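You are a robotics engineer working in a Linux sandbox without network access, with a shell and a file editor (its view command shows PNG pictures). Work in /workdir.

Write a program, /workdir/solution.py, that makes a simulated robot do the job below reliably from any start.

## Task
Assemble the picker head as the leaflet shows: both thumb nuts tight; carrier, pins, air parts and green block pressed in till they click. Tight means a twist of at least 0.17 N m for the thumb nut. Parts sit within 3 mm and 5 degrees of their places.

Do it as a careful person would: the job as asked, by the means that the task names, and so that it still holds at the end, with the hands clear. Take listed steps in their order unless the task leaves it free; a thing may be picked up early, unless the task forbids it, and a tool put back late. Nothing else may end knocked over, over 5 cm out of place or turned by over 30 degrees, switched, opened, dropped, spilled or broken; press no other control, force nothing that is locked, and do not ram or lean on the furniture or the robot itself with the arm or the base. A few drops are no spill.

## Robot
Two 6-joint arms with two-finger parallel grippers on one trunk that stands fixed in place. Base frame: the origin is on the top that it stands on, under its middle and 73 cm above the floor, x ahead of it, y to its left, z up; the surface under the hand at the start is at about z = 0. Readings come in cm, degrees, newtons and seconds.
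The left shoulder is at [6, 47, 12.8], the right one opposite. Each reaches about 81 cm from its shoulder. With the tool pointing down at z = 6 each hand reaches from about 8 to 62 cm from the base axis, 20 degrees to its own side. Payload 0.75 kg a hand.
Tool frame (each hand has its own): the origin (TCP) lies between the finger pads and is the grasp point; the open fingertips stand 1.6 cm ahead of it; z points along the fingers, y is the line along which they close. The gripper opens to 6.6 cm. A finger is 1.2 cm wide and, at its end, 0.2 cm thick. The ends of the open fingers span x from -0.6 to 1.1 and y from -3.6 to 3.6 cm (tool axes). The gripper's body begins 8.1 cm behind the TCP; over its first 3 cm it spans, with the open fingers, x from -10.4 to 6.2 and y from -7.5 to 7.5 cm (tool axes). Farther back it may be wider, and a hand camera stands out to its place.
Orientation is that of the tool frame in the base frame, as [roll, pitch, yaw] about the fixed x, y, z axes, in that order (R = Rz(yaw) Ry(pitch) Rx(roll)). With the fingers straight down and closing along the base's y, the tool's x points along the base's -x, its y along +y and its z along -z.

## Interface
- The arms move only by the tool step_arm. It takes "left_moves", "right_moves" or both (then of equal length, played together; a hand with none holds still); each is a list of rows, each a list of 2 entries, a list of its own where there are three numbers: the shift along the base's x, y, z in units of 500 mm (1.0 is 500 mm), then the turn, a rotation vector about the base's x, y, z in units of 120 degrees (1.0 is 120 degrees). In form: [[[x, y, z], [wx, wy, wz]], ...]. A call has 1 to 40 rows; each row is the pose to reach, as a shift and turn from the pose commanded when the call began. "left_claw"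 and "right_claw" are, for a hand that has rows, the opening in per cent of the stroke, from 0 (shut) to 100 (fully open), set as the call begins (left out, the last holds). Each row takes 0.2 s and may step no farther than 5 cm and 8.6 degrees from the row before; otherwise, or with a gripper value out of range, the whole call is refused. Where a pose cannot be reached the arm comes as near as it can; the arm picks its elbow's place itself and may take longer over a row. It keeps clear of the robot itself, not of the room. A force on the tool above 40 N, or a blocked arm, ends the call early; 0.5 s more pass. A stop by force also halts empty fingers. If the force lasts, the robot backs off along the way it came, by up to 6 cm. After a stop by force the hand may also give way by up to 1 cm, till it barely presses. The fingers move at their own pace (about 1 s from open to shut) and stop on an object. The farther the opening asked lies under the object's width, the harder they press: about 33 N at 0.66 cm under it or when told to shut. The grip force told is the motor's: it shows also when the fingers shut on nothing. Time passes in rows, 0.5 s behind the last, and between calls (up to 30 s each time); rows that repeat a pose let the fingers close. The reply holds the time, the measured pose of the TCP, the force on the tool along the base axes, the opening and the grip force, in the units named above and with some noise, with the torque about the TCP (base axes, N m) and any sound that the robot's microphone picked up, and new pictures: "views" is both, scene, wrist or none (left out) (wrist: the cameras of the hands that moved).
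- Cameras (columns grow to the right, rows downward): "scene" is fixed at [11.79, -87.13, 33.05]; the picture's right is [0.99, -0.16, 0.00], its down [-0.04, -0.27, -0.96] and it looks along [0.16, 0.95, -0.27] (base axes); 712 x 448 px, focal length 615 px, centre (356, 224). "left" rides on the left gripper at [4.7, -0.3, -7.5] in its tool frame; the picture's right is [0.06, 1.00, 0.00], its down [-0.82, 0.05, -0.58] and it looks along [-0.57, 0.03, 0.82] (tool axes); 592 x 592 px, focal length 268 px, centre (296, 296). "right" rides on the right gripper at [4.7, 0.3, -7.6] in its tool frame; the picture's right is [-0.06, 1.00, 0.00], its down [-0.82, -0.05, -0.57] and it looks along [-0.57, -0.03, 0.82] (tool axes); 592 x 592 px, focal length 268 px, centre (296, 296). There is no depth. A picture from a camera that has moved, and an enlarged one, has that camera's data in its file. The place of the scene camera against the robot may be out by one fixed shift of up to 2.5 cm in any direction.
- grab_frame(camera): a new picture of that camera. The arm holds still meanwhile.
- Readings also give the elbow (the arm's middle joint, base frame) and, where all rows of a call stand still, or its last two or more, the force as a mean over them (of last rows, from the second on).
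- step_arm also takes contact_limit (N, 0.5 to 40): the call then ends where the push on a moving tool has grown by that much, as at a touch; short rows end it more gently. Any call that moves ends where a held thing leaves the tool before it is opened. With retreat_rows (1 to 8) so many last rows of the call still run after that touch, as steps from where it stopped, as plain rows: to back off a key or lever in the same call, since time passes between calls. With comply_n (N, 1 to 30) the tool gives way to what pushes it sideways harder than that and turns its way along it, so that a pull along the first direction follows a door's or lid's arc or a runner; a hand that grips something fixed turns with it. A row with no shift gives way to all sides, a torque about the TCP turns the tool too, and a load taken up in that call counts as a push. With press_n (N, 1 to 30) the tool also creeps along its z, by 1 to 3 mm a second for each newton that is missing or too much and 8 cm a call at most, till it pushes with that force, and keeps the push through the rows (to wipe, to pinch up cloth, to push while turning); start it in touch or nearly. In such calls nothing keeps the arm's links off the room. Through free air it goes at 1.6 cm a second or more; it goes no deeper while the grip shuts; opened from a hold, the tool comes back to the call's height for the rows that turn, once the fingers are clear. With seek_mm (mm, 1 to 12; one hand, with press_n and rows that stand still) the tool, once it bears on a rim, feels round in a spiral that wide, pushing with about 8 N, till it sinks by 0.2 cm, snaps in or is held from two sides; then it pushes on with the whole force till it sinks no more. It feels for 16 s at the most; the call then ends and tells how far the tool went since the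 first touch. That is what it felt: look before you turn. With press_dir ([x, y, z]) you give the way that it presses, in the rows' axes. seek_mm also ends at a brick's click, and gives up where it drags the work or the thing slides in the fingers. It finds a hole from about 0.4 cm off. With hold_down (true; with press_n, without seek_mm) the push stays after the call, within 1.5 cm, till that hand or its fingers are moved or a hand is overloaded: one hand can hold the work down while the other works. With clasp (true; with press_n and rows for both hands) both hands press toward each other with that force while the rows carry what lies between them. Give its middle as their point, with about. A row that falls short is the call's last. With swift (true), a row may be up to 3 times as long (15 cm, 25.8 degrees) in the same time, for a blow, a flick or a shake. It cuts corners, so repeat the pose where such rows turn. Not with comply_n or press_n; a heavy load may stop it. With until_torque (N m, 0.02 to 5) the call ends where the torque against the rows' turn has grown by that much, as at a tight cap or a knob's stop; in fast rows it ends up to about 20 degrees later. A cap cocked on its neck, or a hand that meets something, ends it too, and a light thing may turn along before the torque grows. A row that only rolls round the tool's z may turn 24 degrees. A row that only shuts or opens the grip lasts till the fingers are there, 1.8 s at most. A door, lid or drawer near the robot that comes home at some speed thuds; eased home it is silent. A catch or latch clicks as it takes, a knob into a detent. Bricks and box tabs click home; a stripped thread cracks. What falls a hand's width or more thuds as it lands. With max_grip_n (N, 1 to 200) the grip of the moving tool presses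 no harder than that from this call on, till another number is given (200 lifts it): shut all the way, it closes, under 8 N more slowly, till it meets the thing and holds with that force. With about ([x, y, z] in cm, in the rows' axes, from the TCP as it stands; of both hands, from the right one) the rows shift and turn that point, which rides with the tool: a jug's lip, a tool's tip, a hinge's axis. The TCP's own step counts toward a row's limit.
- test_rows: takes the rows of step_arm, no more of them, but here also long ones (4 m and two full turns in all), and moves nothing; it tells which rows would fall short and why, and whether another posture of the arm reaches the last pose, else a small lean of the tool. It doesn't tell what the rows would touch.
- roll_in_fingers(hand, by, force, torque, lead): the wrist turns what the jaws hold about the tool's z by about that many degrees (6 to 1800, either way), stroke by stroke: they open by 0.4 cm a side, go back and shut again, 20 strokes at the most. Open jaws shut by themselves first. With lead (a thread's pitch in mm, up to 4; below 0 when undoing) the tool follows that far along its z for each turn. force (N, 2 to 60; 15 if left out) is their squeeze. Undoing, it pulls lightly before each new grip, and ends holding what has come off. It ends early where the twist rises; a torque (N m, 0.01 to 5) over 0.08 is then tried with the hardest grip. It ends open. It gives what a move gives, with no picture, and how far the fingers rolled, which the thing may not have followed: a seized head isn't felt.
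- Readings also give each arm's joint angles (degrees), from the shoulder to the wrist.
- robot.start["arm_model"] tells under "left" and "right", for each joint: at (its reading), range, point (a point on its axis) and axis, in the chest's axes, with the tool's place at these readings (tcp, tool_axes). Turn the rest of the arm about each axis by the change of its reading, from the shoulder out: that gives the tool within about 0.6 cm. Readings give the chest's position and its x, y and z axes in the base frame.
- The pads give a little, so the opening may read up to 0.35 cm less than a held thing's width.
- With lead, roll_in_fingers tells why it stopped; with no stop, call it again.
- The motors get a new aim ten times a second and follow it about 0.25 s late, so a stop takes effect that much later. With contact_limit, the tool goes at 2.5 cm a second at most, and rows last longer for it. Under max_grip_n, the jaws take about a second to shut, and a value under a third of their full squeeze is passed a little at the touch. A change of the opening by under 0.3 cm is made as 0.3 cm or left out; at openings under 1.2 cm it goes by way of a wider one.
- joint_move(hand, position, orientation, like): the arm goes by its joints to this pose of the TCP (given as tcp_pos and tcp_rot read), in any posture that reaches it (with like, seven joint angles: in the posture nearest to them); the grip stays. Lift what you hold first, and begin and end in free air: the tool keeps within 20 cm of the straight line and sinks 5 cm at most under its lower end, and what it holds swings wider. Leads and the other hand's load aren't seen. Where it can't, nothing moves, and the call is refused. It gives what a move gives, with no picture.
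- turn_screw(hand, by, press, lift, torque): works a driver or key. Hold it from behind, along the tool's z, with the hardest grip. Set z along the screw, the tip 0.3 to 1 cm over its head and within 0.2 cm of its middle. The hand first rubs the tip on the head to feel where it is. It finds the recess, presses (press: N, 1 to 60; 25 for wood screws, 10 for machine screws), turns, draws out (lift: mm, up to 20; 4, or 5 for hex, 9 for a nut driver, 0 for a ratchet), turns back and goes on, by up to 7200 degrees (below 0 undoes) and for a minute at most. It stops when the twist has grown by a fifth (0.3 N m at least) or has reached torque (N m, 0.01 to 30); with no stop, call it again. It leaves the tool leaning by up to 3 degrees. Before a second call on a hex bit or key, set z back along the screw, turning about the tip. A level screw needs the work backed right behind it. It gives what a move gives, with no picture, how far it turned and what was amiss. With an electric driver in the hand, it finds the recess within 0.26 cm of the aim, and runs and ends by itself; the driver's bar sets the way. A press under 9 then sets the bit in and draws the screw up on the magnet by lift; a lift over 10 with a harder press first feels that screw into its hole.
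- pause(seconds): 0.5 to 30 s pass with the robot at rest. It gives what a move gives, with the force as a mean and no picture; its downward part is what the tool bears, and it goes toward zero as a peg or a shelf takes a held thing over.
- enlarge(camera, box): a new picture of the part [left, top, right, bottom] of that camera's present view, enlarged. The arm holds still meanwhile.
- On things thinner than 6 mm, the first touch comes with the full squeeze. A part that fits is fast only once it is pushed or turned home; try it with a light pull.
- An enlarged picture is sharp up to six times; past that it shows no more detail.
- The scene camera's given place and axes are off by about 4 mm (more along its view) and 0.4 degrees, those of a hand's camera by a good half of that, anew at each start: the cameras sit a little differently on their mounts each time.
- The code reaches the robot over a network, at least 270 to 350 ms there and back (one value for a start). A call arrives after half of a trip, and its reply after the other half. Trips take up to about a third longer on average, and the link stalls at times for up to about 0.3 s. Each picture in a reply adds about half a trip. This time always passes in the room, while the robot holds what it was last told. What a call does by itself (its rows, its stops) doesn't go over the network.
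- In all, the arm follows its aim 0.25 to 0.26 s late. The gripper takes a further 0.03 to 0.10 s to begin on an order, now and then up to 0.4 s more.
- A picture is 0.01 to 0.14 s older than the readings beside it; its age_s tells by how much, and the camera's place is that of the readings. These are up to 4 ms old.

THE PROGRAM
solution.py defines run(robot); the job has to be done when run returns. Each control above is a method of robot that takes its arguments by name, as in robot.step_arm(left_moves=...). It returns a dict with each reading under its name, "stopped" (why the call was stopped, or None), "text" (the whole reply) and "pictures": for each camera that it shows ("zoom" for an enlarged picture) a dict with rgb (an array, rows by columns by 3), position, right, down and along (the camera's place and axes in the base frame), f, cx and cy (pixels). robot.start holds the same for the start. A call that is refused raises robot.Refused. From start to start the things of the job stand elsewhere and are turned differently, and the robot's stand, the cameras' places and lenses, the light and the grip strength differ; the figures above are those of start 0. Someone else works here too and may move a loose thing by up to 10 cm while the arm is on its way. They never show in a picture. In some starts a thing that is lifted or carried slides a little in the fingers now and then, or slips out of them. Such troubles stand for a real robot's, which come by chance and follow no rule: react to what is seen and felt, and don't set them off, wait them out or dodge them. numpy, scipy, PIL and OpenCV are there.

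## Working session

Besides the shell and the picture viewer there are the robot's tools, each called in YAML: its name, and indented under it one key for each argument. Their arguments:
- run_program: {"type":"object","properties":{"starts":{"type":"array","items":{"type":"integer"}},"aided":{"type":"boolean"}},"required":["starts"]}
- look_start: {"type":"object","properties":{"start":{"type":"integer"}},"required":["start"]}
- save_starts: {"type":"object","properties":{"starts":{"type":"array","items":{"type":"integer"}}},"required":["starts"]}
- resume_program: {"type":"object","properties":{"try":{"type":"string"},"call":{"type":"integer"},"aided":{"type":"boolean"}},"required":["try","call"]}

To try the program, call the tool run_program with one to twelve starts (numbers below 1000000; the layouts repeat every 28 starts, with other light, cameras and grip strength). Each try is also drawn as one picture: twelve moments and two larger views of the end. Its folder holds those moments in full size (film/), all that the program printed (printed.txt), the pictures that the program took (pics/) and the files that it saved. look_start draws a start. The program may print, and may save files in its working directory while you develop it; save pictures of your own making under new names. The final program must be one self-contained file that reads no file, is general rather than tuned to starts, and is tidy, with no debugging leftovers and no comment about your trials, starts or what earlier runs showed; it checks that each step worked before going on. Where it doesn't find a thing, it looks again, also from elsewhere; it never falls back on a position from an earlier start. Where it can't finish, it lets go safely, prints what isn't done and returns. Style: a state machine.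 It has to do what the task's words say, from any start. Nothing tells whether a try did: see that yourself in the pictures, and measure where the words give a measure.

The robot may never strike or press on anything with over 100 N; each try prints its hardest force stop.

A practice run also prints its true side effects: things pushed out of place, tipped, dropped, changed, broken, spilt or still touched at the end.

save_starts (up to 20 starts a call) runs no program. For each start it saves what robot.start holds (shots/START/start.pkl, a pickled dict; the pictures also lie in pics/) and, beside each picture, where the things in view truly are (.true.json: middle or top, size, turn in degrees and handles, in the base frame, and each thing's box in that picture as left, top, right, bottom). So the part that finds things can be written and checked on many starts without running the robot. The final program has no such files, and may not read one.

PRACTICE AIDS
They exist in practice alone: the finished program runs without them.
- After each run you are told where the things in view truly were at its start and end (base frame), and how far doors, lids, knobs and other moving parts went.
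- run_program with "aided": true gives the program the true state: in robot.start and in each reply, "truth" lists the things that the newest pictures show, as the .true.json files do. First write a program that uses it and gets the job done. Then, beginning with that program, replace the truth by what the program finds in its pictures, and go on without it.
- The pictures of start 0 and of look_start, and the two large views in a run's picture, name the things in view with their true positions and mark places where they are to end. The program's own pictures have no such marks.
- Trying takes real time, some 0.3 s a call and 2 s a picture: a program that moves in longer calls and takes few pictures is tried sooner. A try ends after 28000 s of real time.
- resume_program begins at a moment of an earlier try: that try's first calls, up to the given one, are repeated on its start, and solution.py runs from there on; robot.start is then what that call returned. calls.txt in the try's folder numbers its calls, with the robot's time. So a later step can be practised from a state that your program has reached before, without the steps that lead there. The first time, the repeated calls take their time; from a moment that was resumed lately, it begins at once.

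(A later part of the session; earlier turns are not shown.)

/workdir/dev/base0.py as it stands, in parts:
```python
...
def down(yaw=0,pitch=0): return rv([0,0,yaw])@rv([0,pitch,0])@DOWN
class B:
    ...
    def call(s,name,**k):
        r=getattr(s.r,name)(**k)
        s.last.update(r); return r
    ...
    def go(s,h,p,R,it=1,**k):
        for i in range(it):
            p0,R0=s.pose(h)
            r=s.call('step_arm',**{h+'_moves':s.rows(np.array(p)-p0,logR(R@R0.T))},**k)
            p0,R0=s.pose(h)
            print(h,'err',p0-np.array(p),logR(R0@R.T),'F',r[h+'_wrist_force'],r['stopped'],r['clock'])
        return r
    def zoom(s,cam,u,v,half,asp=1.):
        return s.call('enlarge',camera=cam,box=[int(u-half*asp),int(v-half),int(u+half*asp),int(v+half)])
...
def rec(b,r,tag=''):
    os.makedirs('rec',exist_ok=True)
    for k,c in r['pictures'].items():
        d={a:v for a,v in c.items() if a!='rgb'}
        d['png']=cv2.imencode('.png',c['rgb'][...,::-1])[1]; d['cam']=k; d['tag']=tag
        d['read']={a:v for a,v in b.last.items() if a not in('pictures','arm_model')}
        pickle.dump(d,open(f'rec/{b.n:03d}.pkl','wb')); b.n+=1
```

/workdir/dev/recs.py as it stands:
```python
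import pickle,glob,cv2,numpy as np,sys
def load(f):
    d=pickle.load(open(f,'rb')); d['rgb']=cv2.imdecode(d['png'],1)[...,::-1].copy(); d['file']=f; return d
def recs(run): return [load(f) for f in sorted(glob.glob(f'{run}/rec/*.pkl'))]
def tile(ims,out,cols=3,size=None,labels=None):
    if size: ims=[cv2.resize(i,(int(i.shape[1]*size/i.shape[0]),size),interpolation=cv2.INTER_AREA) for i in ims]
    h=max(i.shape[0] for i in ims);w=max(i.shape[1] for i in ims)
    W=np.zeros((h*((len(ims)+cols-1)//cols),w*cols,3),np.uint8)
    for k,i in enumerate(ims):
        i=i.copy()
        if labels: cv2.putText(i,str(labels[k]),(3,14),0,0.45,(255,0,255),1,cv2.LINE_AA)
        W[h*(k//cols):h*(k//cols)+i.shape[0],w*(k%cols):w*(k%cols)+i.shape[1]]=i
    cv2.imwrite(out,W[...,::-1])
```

View /workdir/pics/a8.png

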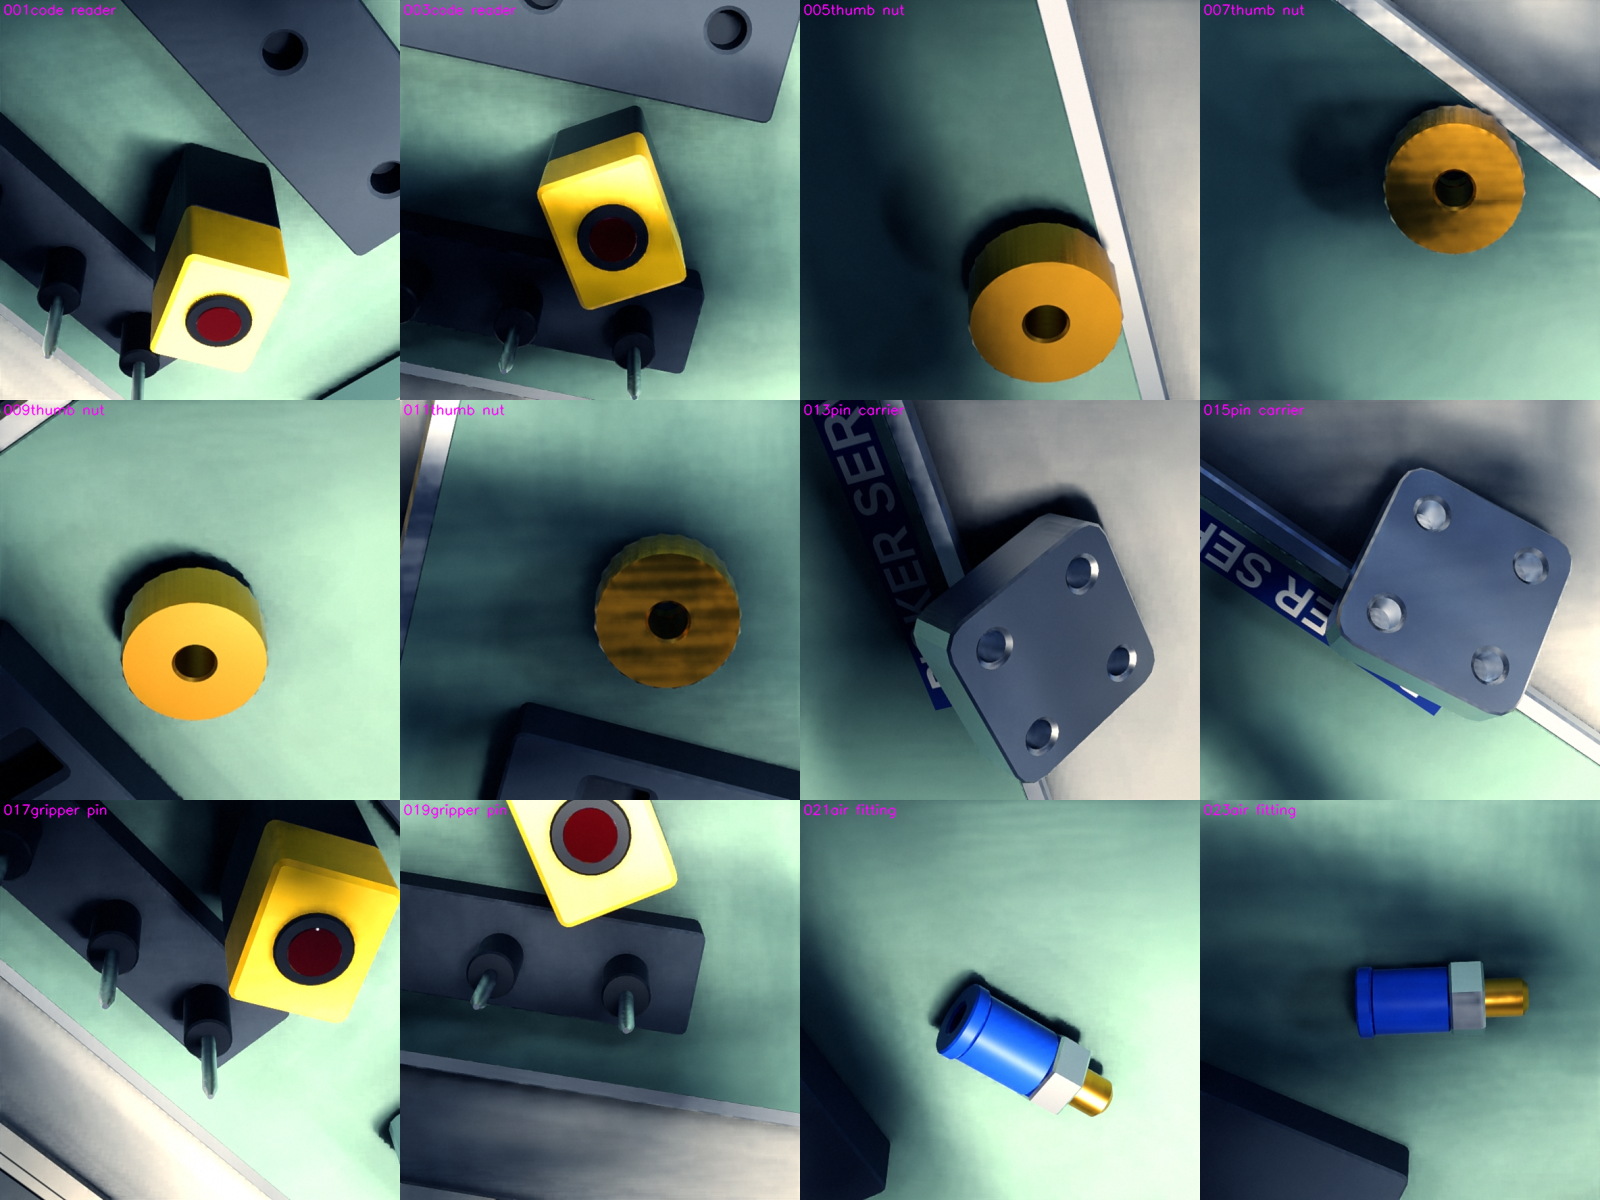

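View /workdir/pics/b8.png

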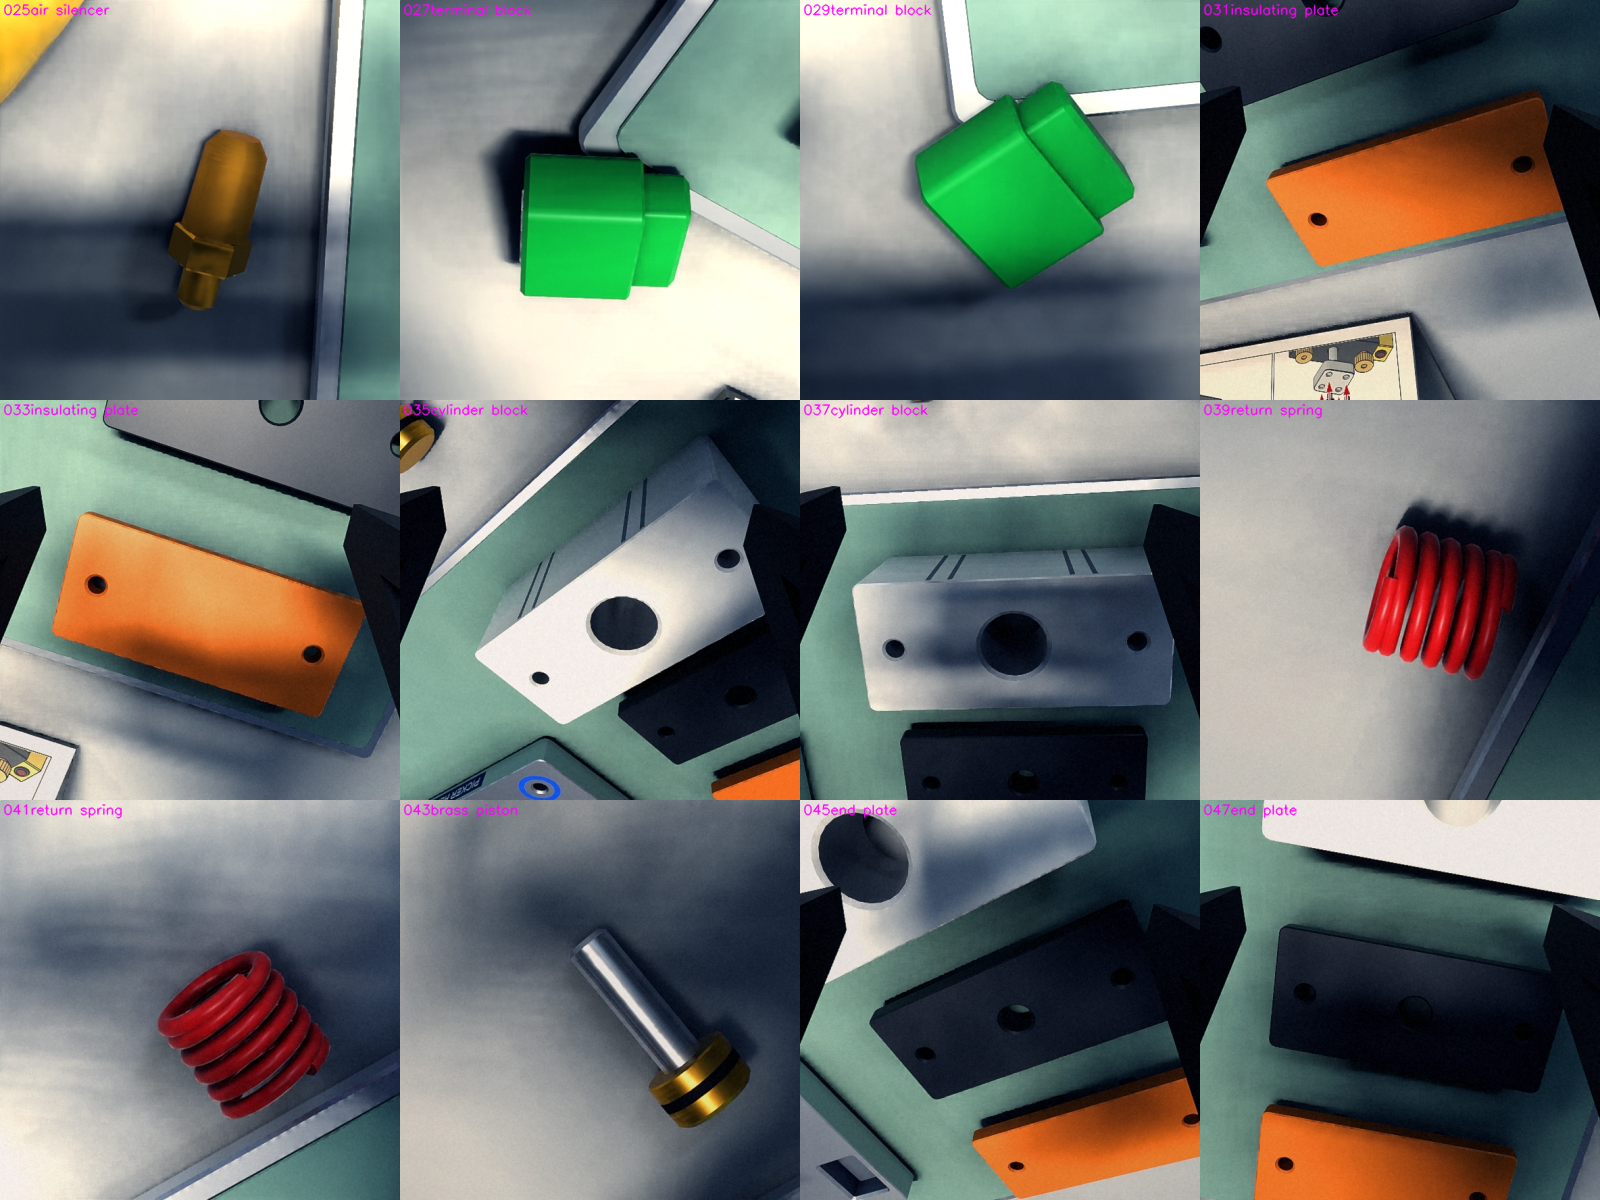

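```bash
cd /workdir; cat dev/base0.py > solution.py; cat >> solution.py <<'E'
def run(robot):
    b=B(robot)
    b.go('right',[25,-35,25],down())
    b.go('left',[25,35,25],down())
    r=b.call('grab_frame',camera='scene'); rec(b,r,'leaf')
    for box in ([385,0,555,100],[480,0,650,100],[385,80,555,180],[480,80,650,180]):
        pass
    b.go('left',[33,8,26],down(0,-10),it=2)
    b.go('left',[33,8,26],down(0,-10),left_claw=100)
    r=b.call('grab_frame',camera='left'); rec(b,r,'leaf')
    b.go('left',[31,8,20],down(0,-35),it=2)
    r=b.call('grab_frame',camera='left'); rec(b,r,'leaf')
    for v in (30,130,230):
        for u in (70,180,290,400,510):
            rec(b,b.zoom('left',u,v+30,60),'leaf')
E
```

```text
(no output)
```

run_program:
  starts: [7]
  aided: true

```text
start 7: the program ran to its end; ended at 22 s after 25 calls; force stops 0; side effects: none; picture: runs/006_start7/film.png
truly, at the start (base frame, cm): insulating plate middle [37.8, 25.5, 2.0], turned -90.0 degrees; cylinder block middle [14.7, 20.1, 3.0], turned 10.0 degrees; return spring middle [3.6, 21.9, 1.1], turned 2.0 degrees; brass piston middle [22.1, 12.4, 3.5], turned -23.0 degrees; end plate middle [29.4, 25.5, 2.0], turned -90.0 degrees; code reader middle [44.6, -2.1, 1.6], turned -158.0 degrees; thumb nut middle [8.0, 1.3, 0.8], turned 148.0 degrees; thumb nut middle [18.1, -18.8, 1.6], turned -1.0 degrees; pin carrier middle [14.2, -7.0, 1.2], turned -81.0 degrees; gripper pin middle [38.5, -13.0, 3.6], turned -90.0 degrees; gripper pin middle [38.5, -16.0, 3.6], turned -90.0 degrees; gripper pin middle [38.5, -19.0, 3.6], turned -90.0 degrees; gripper pin middle [38.5, -22.0, 3.6], turned -90.0 degrees; air fitting middle [24.4, -20.4, 1.5], turned -180.0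 degrees; air silencer middle [24.5, -5.2, 1.5], turned 117.0 degrees; terminal block middle [26.7, -12.5, 1.6], turned 99.0 degrees
truly, at the end (base frame, cm): insulating plate middle [37.8, 25.5, 2.0], turned -90.0 degrees; cylinder block middle [14.7, 20.1, 3.0], turned 10.0 degrees; return spring middle [3.6, 21.9, 1.1], turned 2.0 degrees; end plate middle [29.4, 25.5, 2.0], turned -90.0 degrees; code reader middle [44.6, -2.1, 1.6], turned -158.0 degrees; thumb nut middle [8.0, 1.3, 0.8], turned 148.0 degrees; thumb nut middle [18.1, -18.8, 1.6], turned -1.0 degrees; pin carrier middle [14.2, -7.0, 1.2], turned -81.0 degrees; gripper pin middle [38.5, -13.0, 3.6], turned -90.0 degrees; gripper pin middle [38.5, -16.0, 3.6], turned -90.0 degrees; gripper pin middle [38.5, -19.0, 3.6], turned -90.0 degrees; gripper pin middle [38.5, -22.0, 3.6], turned -90.0 degrees; air fitting middle [24.4, -20.4, 1.5], turned -180.0 degrees; air silencer middle [24.5, -5.2, 1.5], turned 117.0 degrees; terminal block middle [26.7, -12.5, 1.6], turned 99.0 degrees; head flange middle [32.5, 4.0, 5.5], turned -90.0 degrees
right err [0.22 0.28 0.36] [0.2 0.1 0.2] F [7.8, 6.3, 4.9] None 2.5
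left err [ 0.12 -0.12  0.26] [-0.1  0.2  0. ] F [7.9, -5.3, 4.9] None 4.9
left err [-0.28  0.28 -0.18] [-0.1  -0.5  -0.12] F [-7.9, 14.4, -9.2] None 8.4
left err [-0.07 -0.07  0.01] [-0.1  -0.2  -0.12] F [-9.0, 14.4, -9.8] None 9.6
left err [ 0.   -0.02  0.1 ] [-0.1   0.   -0.12] F [-8.1, 11.7, -7.0] None 10.8
left err [ 0.22 -0.14 -1.17] [1.65 0.89 0.23] F [6.0, -13.8, 3.1] None 13.1
left err [-0.01  0.08 -0.04] [ 0.24 -0.2  -0.23] F [5.1, -12.6, 2.5] None 14.3
```

View /workdir/pics/a1.png

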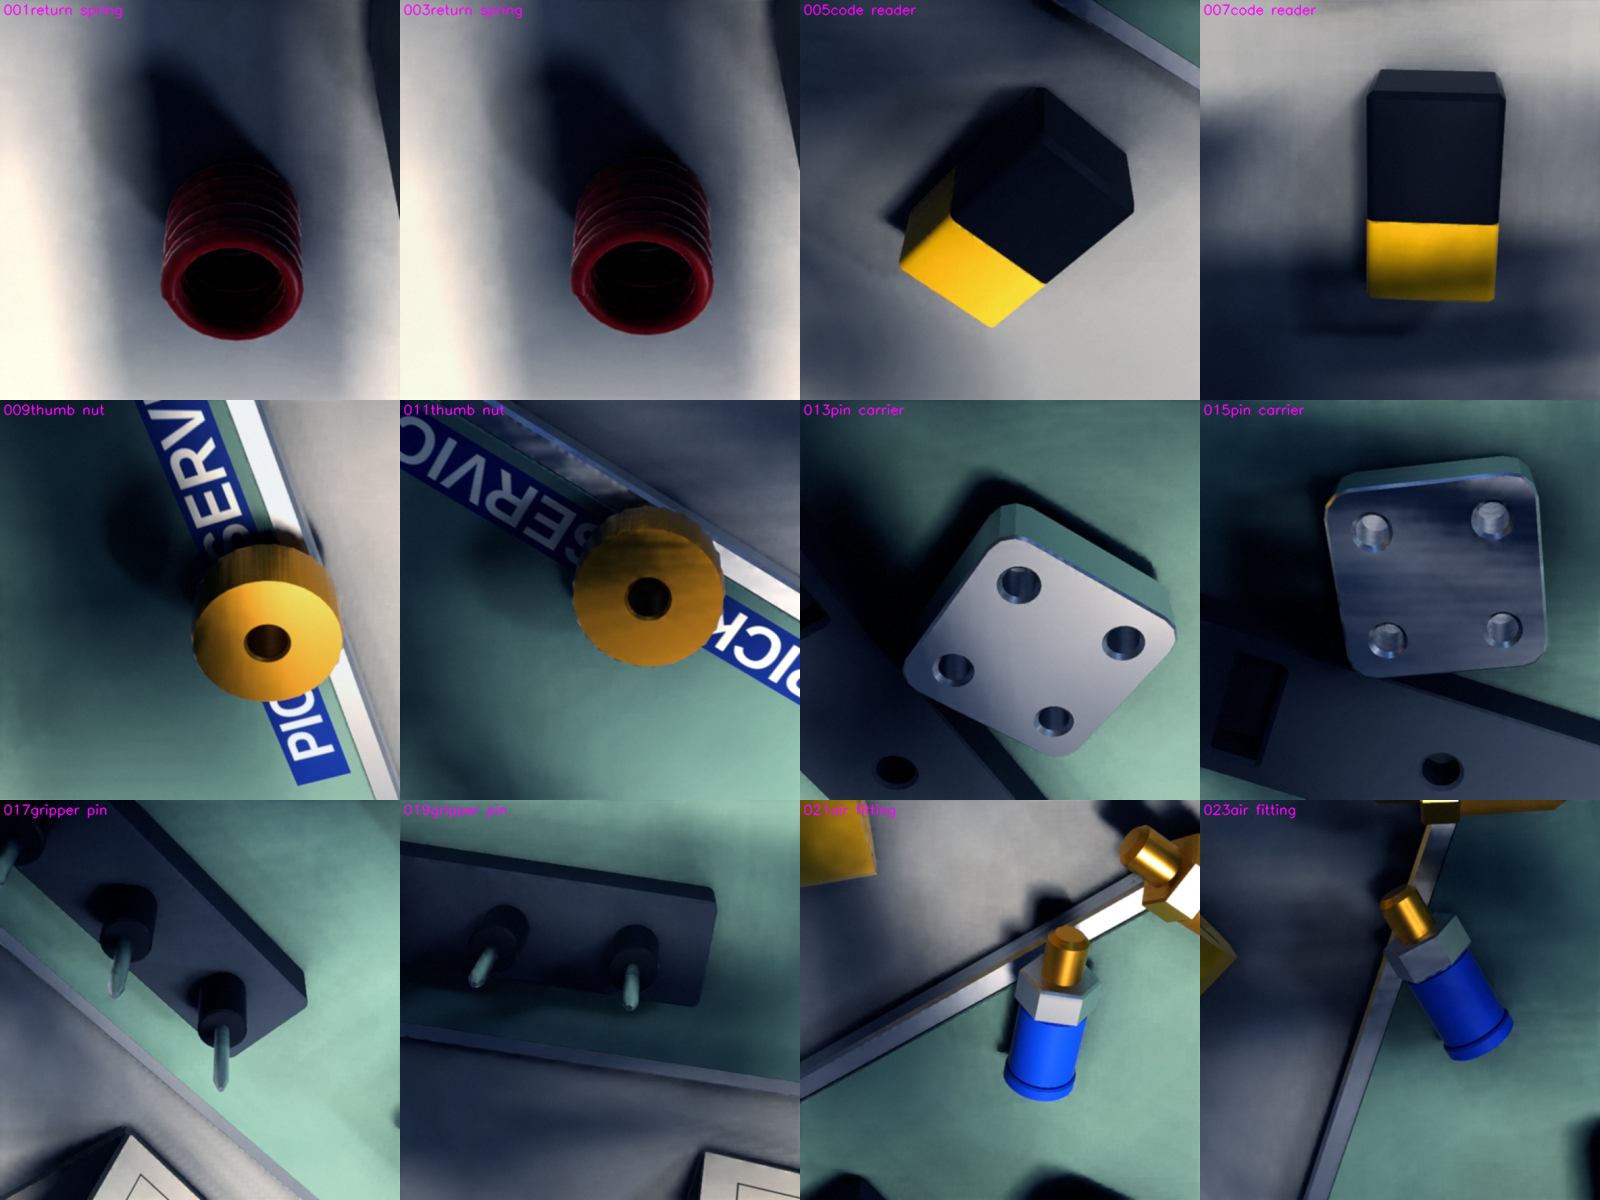

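```bash
cd /workdir; cat > t.py <<'E'
import sys;sys.path.insert(0,'dev')
from recs import *
R=recs('runs/006_start7')
tile([r['rgb'][::-1,::-1] for r in R[1:3]],'pics/a.png',2)
Z=R[3:]
tile([r['rgb'][::-1,::-1] for r in Z[::-1]],'pics/b.png',5,360)
print([t for t in R[-1]['read']['truth'] if t['name']=='head flange'])
E
python3 t.py
```

```text
[]
```

View /workdir/pics/a.png

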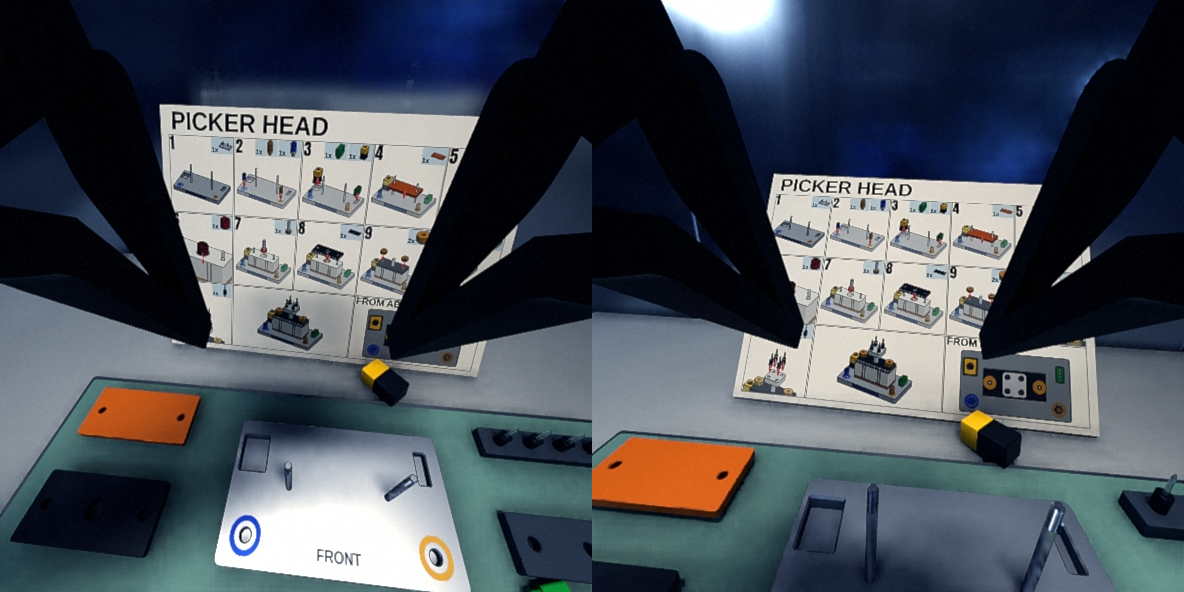

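View /workdir/pics/b.png

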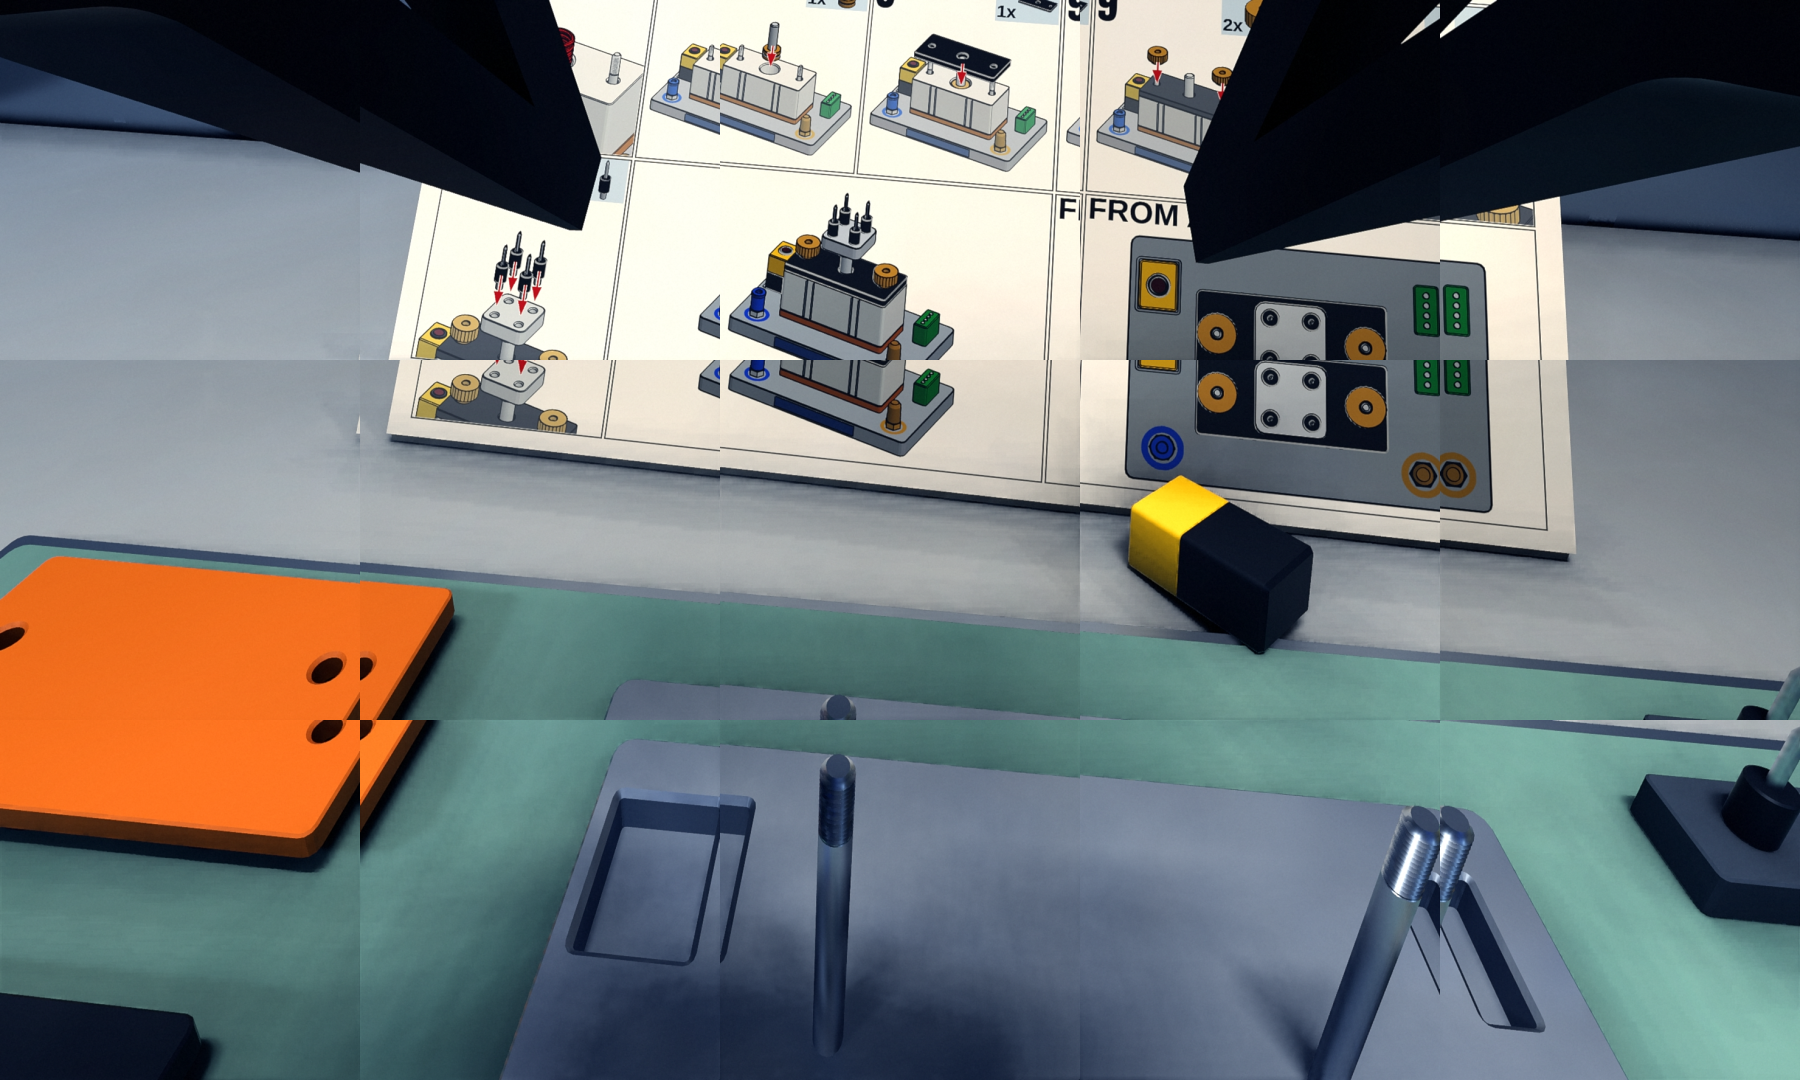

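```bash
cd /workdir; cat > dev/rect.py <<'E'
import json,cv2,numpy as np
def cam(f):
    c=json.load(open(f.replace('.png','.json'))); c['rgb']=cv2.imread(f)[...,::-1]; return c
def proj(c,P):
    d=np.array(P,float)-np.array(c['position']); z=d@np.array(c['along'])
    return np.stack([c['cx']+c['f']*(d@np.array(c['right']))/z,c['cy']+c['f']*(d@np.array(c['down']))/z],-1)
def back(c,uv,z):
    d=np.array(c['along'])+np.array(c['right'])*(uv[0]-c['cx'])/c['f']+np.array(c['down'])*(uv[1]-c['cy'])/c['f']
    p=np.array(c['position']); return p+d*(z-p[2])/d[2]
E
cat > t.py <<'E'
import sys;sys.path.insert(0,'dev')
from rect import *
np.set_printoptions(precision=2,suppress=True)
D='runs/004_start1/pics/'
F=np.array([32.5,9,0])
def m(n,name,uv,z,off=(0,0)):
    c=cam(D+n+'_zoom.png'); print(n,name,back(c,np.array(uv)-off,z)-F)
print(open(D+'009_zoom.json').read())
m('013','ins h1',(259,965),2.4,(0,896));m('013','ins h2',(477,1013),2.4,(0,896))
m('013','end h1',(189,1150),2.4,(0,896));m('013','end h2',(413,1201),2.4,(0,896));m('013','end c',(301,1176),2.4,(0,896))
m('014','cyl h1',(868,1040),5.4,(712,896));m('014','cyl h2',(1179,1114),5.4,(712,896));m('014','cyl c',(1022,1076),5.4,(712,896))
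for z in (2.2,):
  m('009','blue',(175,269),z);m('009','yel',(513,347),z)
  m('009','s1',(265,215),z);m('009','s2',(459,259),z)
  m('009','s1t',(261,140),10.2);m('009','s2t',(468,186),10.2)
  for k,uv in enumerate([(183,86),(602,178),(554,397),(118,297)]): m('009','corner',uv,z)
  m('009','corner bottom',(551,410),0.8)
  for uv in [(961,80),(1052,99),(1024,199),(930,179)]: m('010','pocketR',uv,z,(712,0))
  for uv in [(483,586),(528,594),(509,684),(464,675)]: m('011','pocketT',uv,z,(0,448))
  for uv in [(390,824),(483,826),(405,824),(468,826),(417,824),(456,825)]: m('011','ring',uv,z,(0,448))
for z in (2.0,):
  for uv in [(901,625),(1251,703),(1237,802),(880,721),(931,681),(1051,709),(1173,697),(1212,705),(1200,781),(1161,772)]: m('012','rack',uv,z,(712,448))
  for uv in [(948,457),(1268,527),(1256,585),(932,515)]: m('012','pinrack',uv,z,(712,448))
  for uv in [(1232,812),(877,732),(1250,600),(930,528),(1352,501),(1339,507)]: m('012','foot',uv,0.8,(712,448))
c=cam(D+'008_scene.png')
for uv in [(219,116),(556,192),(534,341),(166,249)]: print(back(c,uv,0.8)-F)
E
python3 t.py
```

```text
{"position": [-10.02, 0.85, 98.05], "right": [0.2466, -0.9691, 0.0], "down": [-0.8975, -0.2284, -0.3771], "along": [0.3655, 0.093, -0.9262], "f": 2297.6, "cx": 314.9, "cy": 343.5, "age_s": 0.103}
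013 ins h1 [ 5.95 26.81  2.4 ]
013 ins h2 [ 6.01 17.78  2.4 ]
013 end h1 [-2.49 26.81  2.4 ]
013 end h2 [-2.44 17.77  2.4 ]
013 end c [-2.49 22.27  2.4 ]
014 cyl h1 [-10.92  26.79   5.4 ]
014 cyl h2 [-10.9   17.73   5.4 ]
014 cyl c [-10.89  22.3    5.4 ]
009 blue [-2.71  8.57  2.2 ]
009 yel [-2.66 -7.21  2.2 ]
009 s1 [0.93 5.28 2.2 ]
009 s2 [ 0.97 -3.88  2.2 ]
009 s1t [ 0.7   5.23 10.2 ]
009 s2t [ 0.75 -3.85 10.2 ]
009 corner [ 6.49 10.74  2.2 ]
009 corner [ 6.63 -9.39  2.2 ]
009 corner [-4.56 -9.5   2.2 ]
009 corner [-4.69 10.7   2.2 ]
009 corner bottom [-4.66 -9.52  0.8 ]
010 pocketR [ 5.24 10.36  2.2 ]
010 pocketR [5.3  7.58 2.2 ]
010 pocketR [1.91 7.52 2.2 ]
010 pocketR [ 1.86 10.37  2.2 ]
011 pocketT [ 5.06 -6.93  2.2 ]
011 pocketT [ 5.13 -8.26  2.2 ]
011 pocketT [ 2.16 -8.32  2.2 ]
011 pocketT [ 2.12 -6.99  2.2 ]
011 ring [-2.97 -5.94  2.2 ]
011 ring [-2.37 -8.52  2.2 ]
011 ring [-2.86 -6.35  2.2 ]
011 ring [-2.48 -8.11  2.2 ]
011 ring [-2.78 -6.68  2.2 ]
011 ring [-2.53 -7.77  2.2 ]
012 rack [  0.86 -14.45   2.  ]
012 rack [  0.97 -27.72   2.  ]
012 rack [ -3.06 -27.77   2.  ]
012 rack [ -3.16 -14.42   2.  ]
012 rack [ -1.11 -15.96   2.  ]
012 rack [ -1.11 -20.52   2.  ]
012 rack [  0.49 -24.86   2.  ]
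012 rack [  0.53 -26.32   2.  ]
012 rack [ -2.58 -26.33   2.  ]
012 rack [ -2.58 -24.88   2.  ]
012 pinrack [  8.26 -14.89   2.  ]
012 pinrack [  8.34 -27.33   2.  ]
012 pinrack [  5.81 -27.22   2.  ]
012 pinrack [  5.67 -14.74   2.  ]
012 foot [ -3.   -27.89   0.8 ]
012 foot [ -3.13 -14.47   0.8 ]
012 foot [  5.73 -27.33   0.8 ]
012 foot [  5.7  -14.85   0.8 ]
012 foot [ 10.9  -30.59   0.8 ]
012 foot [ 10.52 -30.13   0.8 ]
[10.41 31.29  0.8 ]
[ 10.29 -30.68   0.8 ]
[-16.58 -30.64   0.8 ]
[-16.4  31.4   0.8]
```

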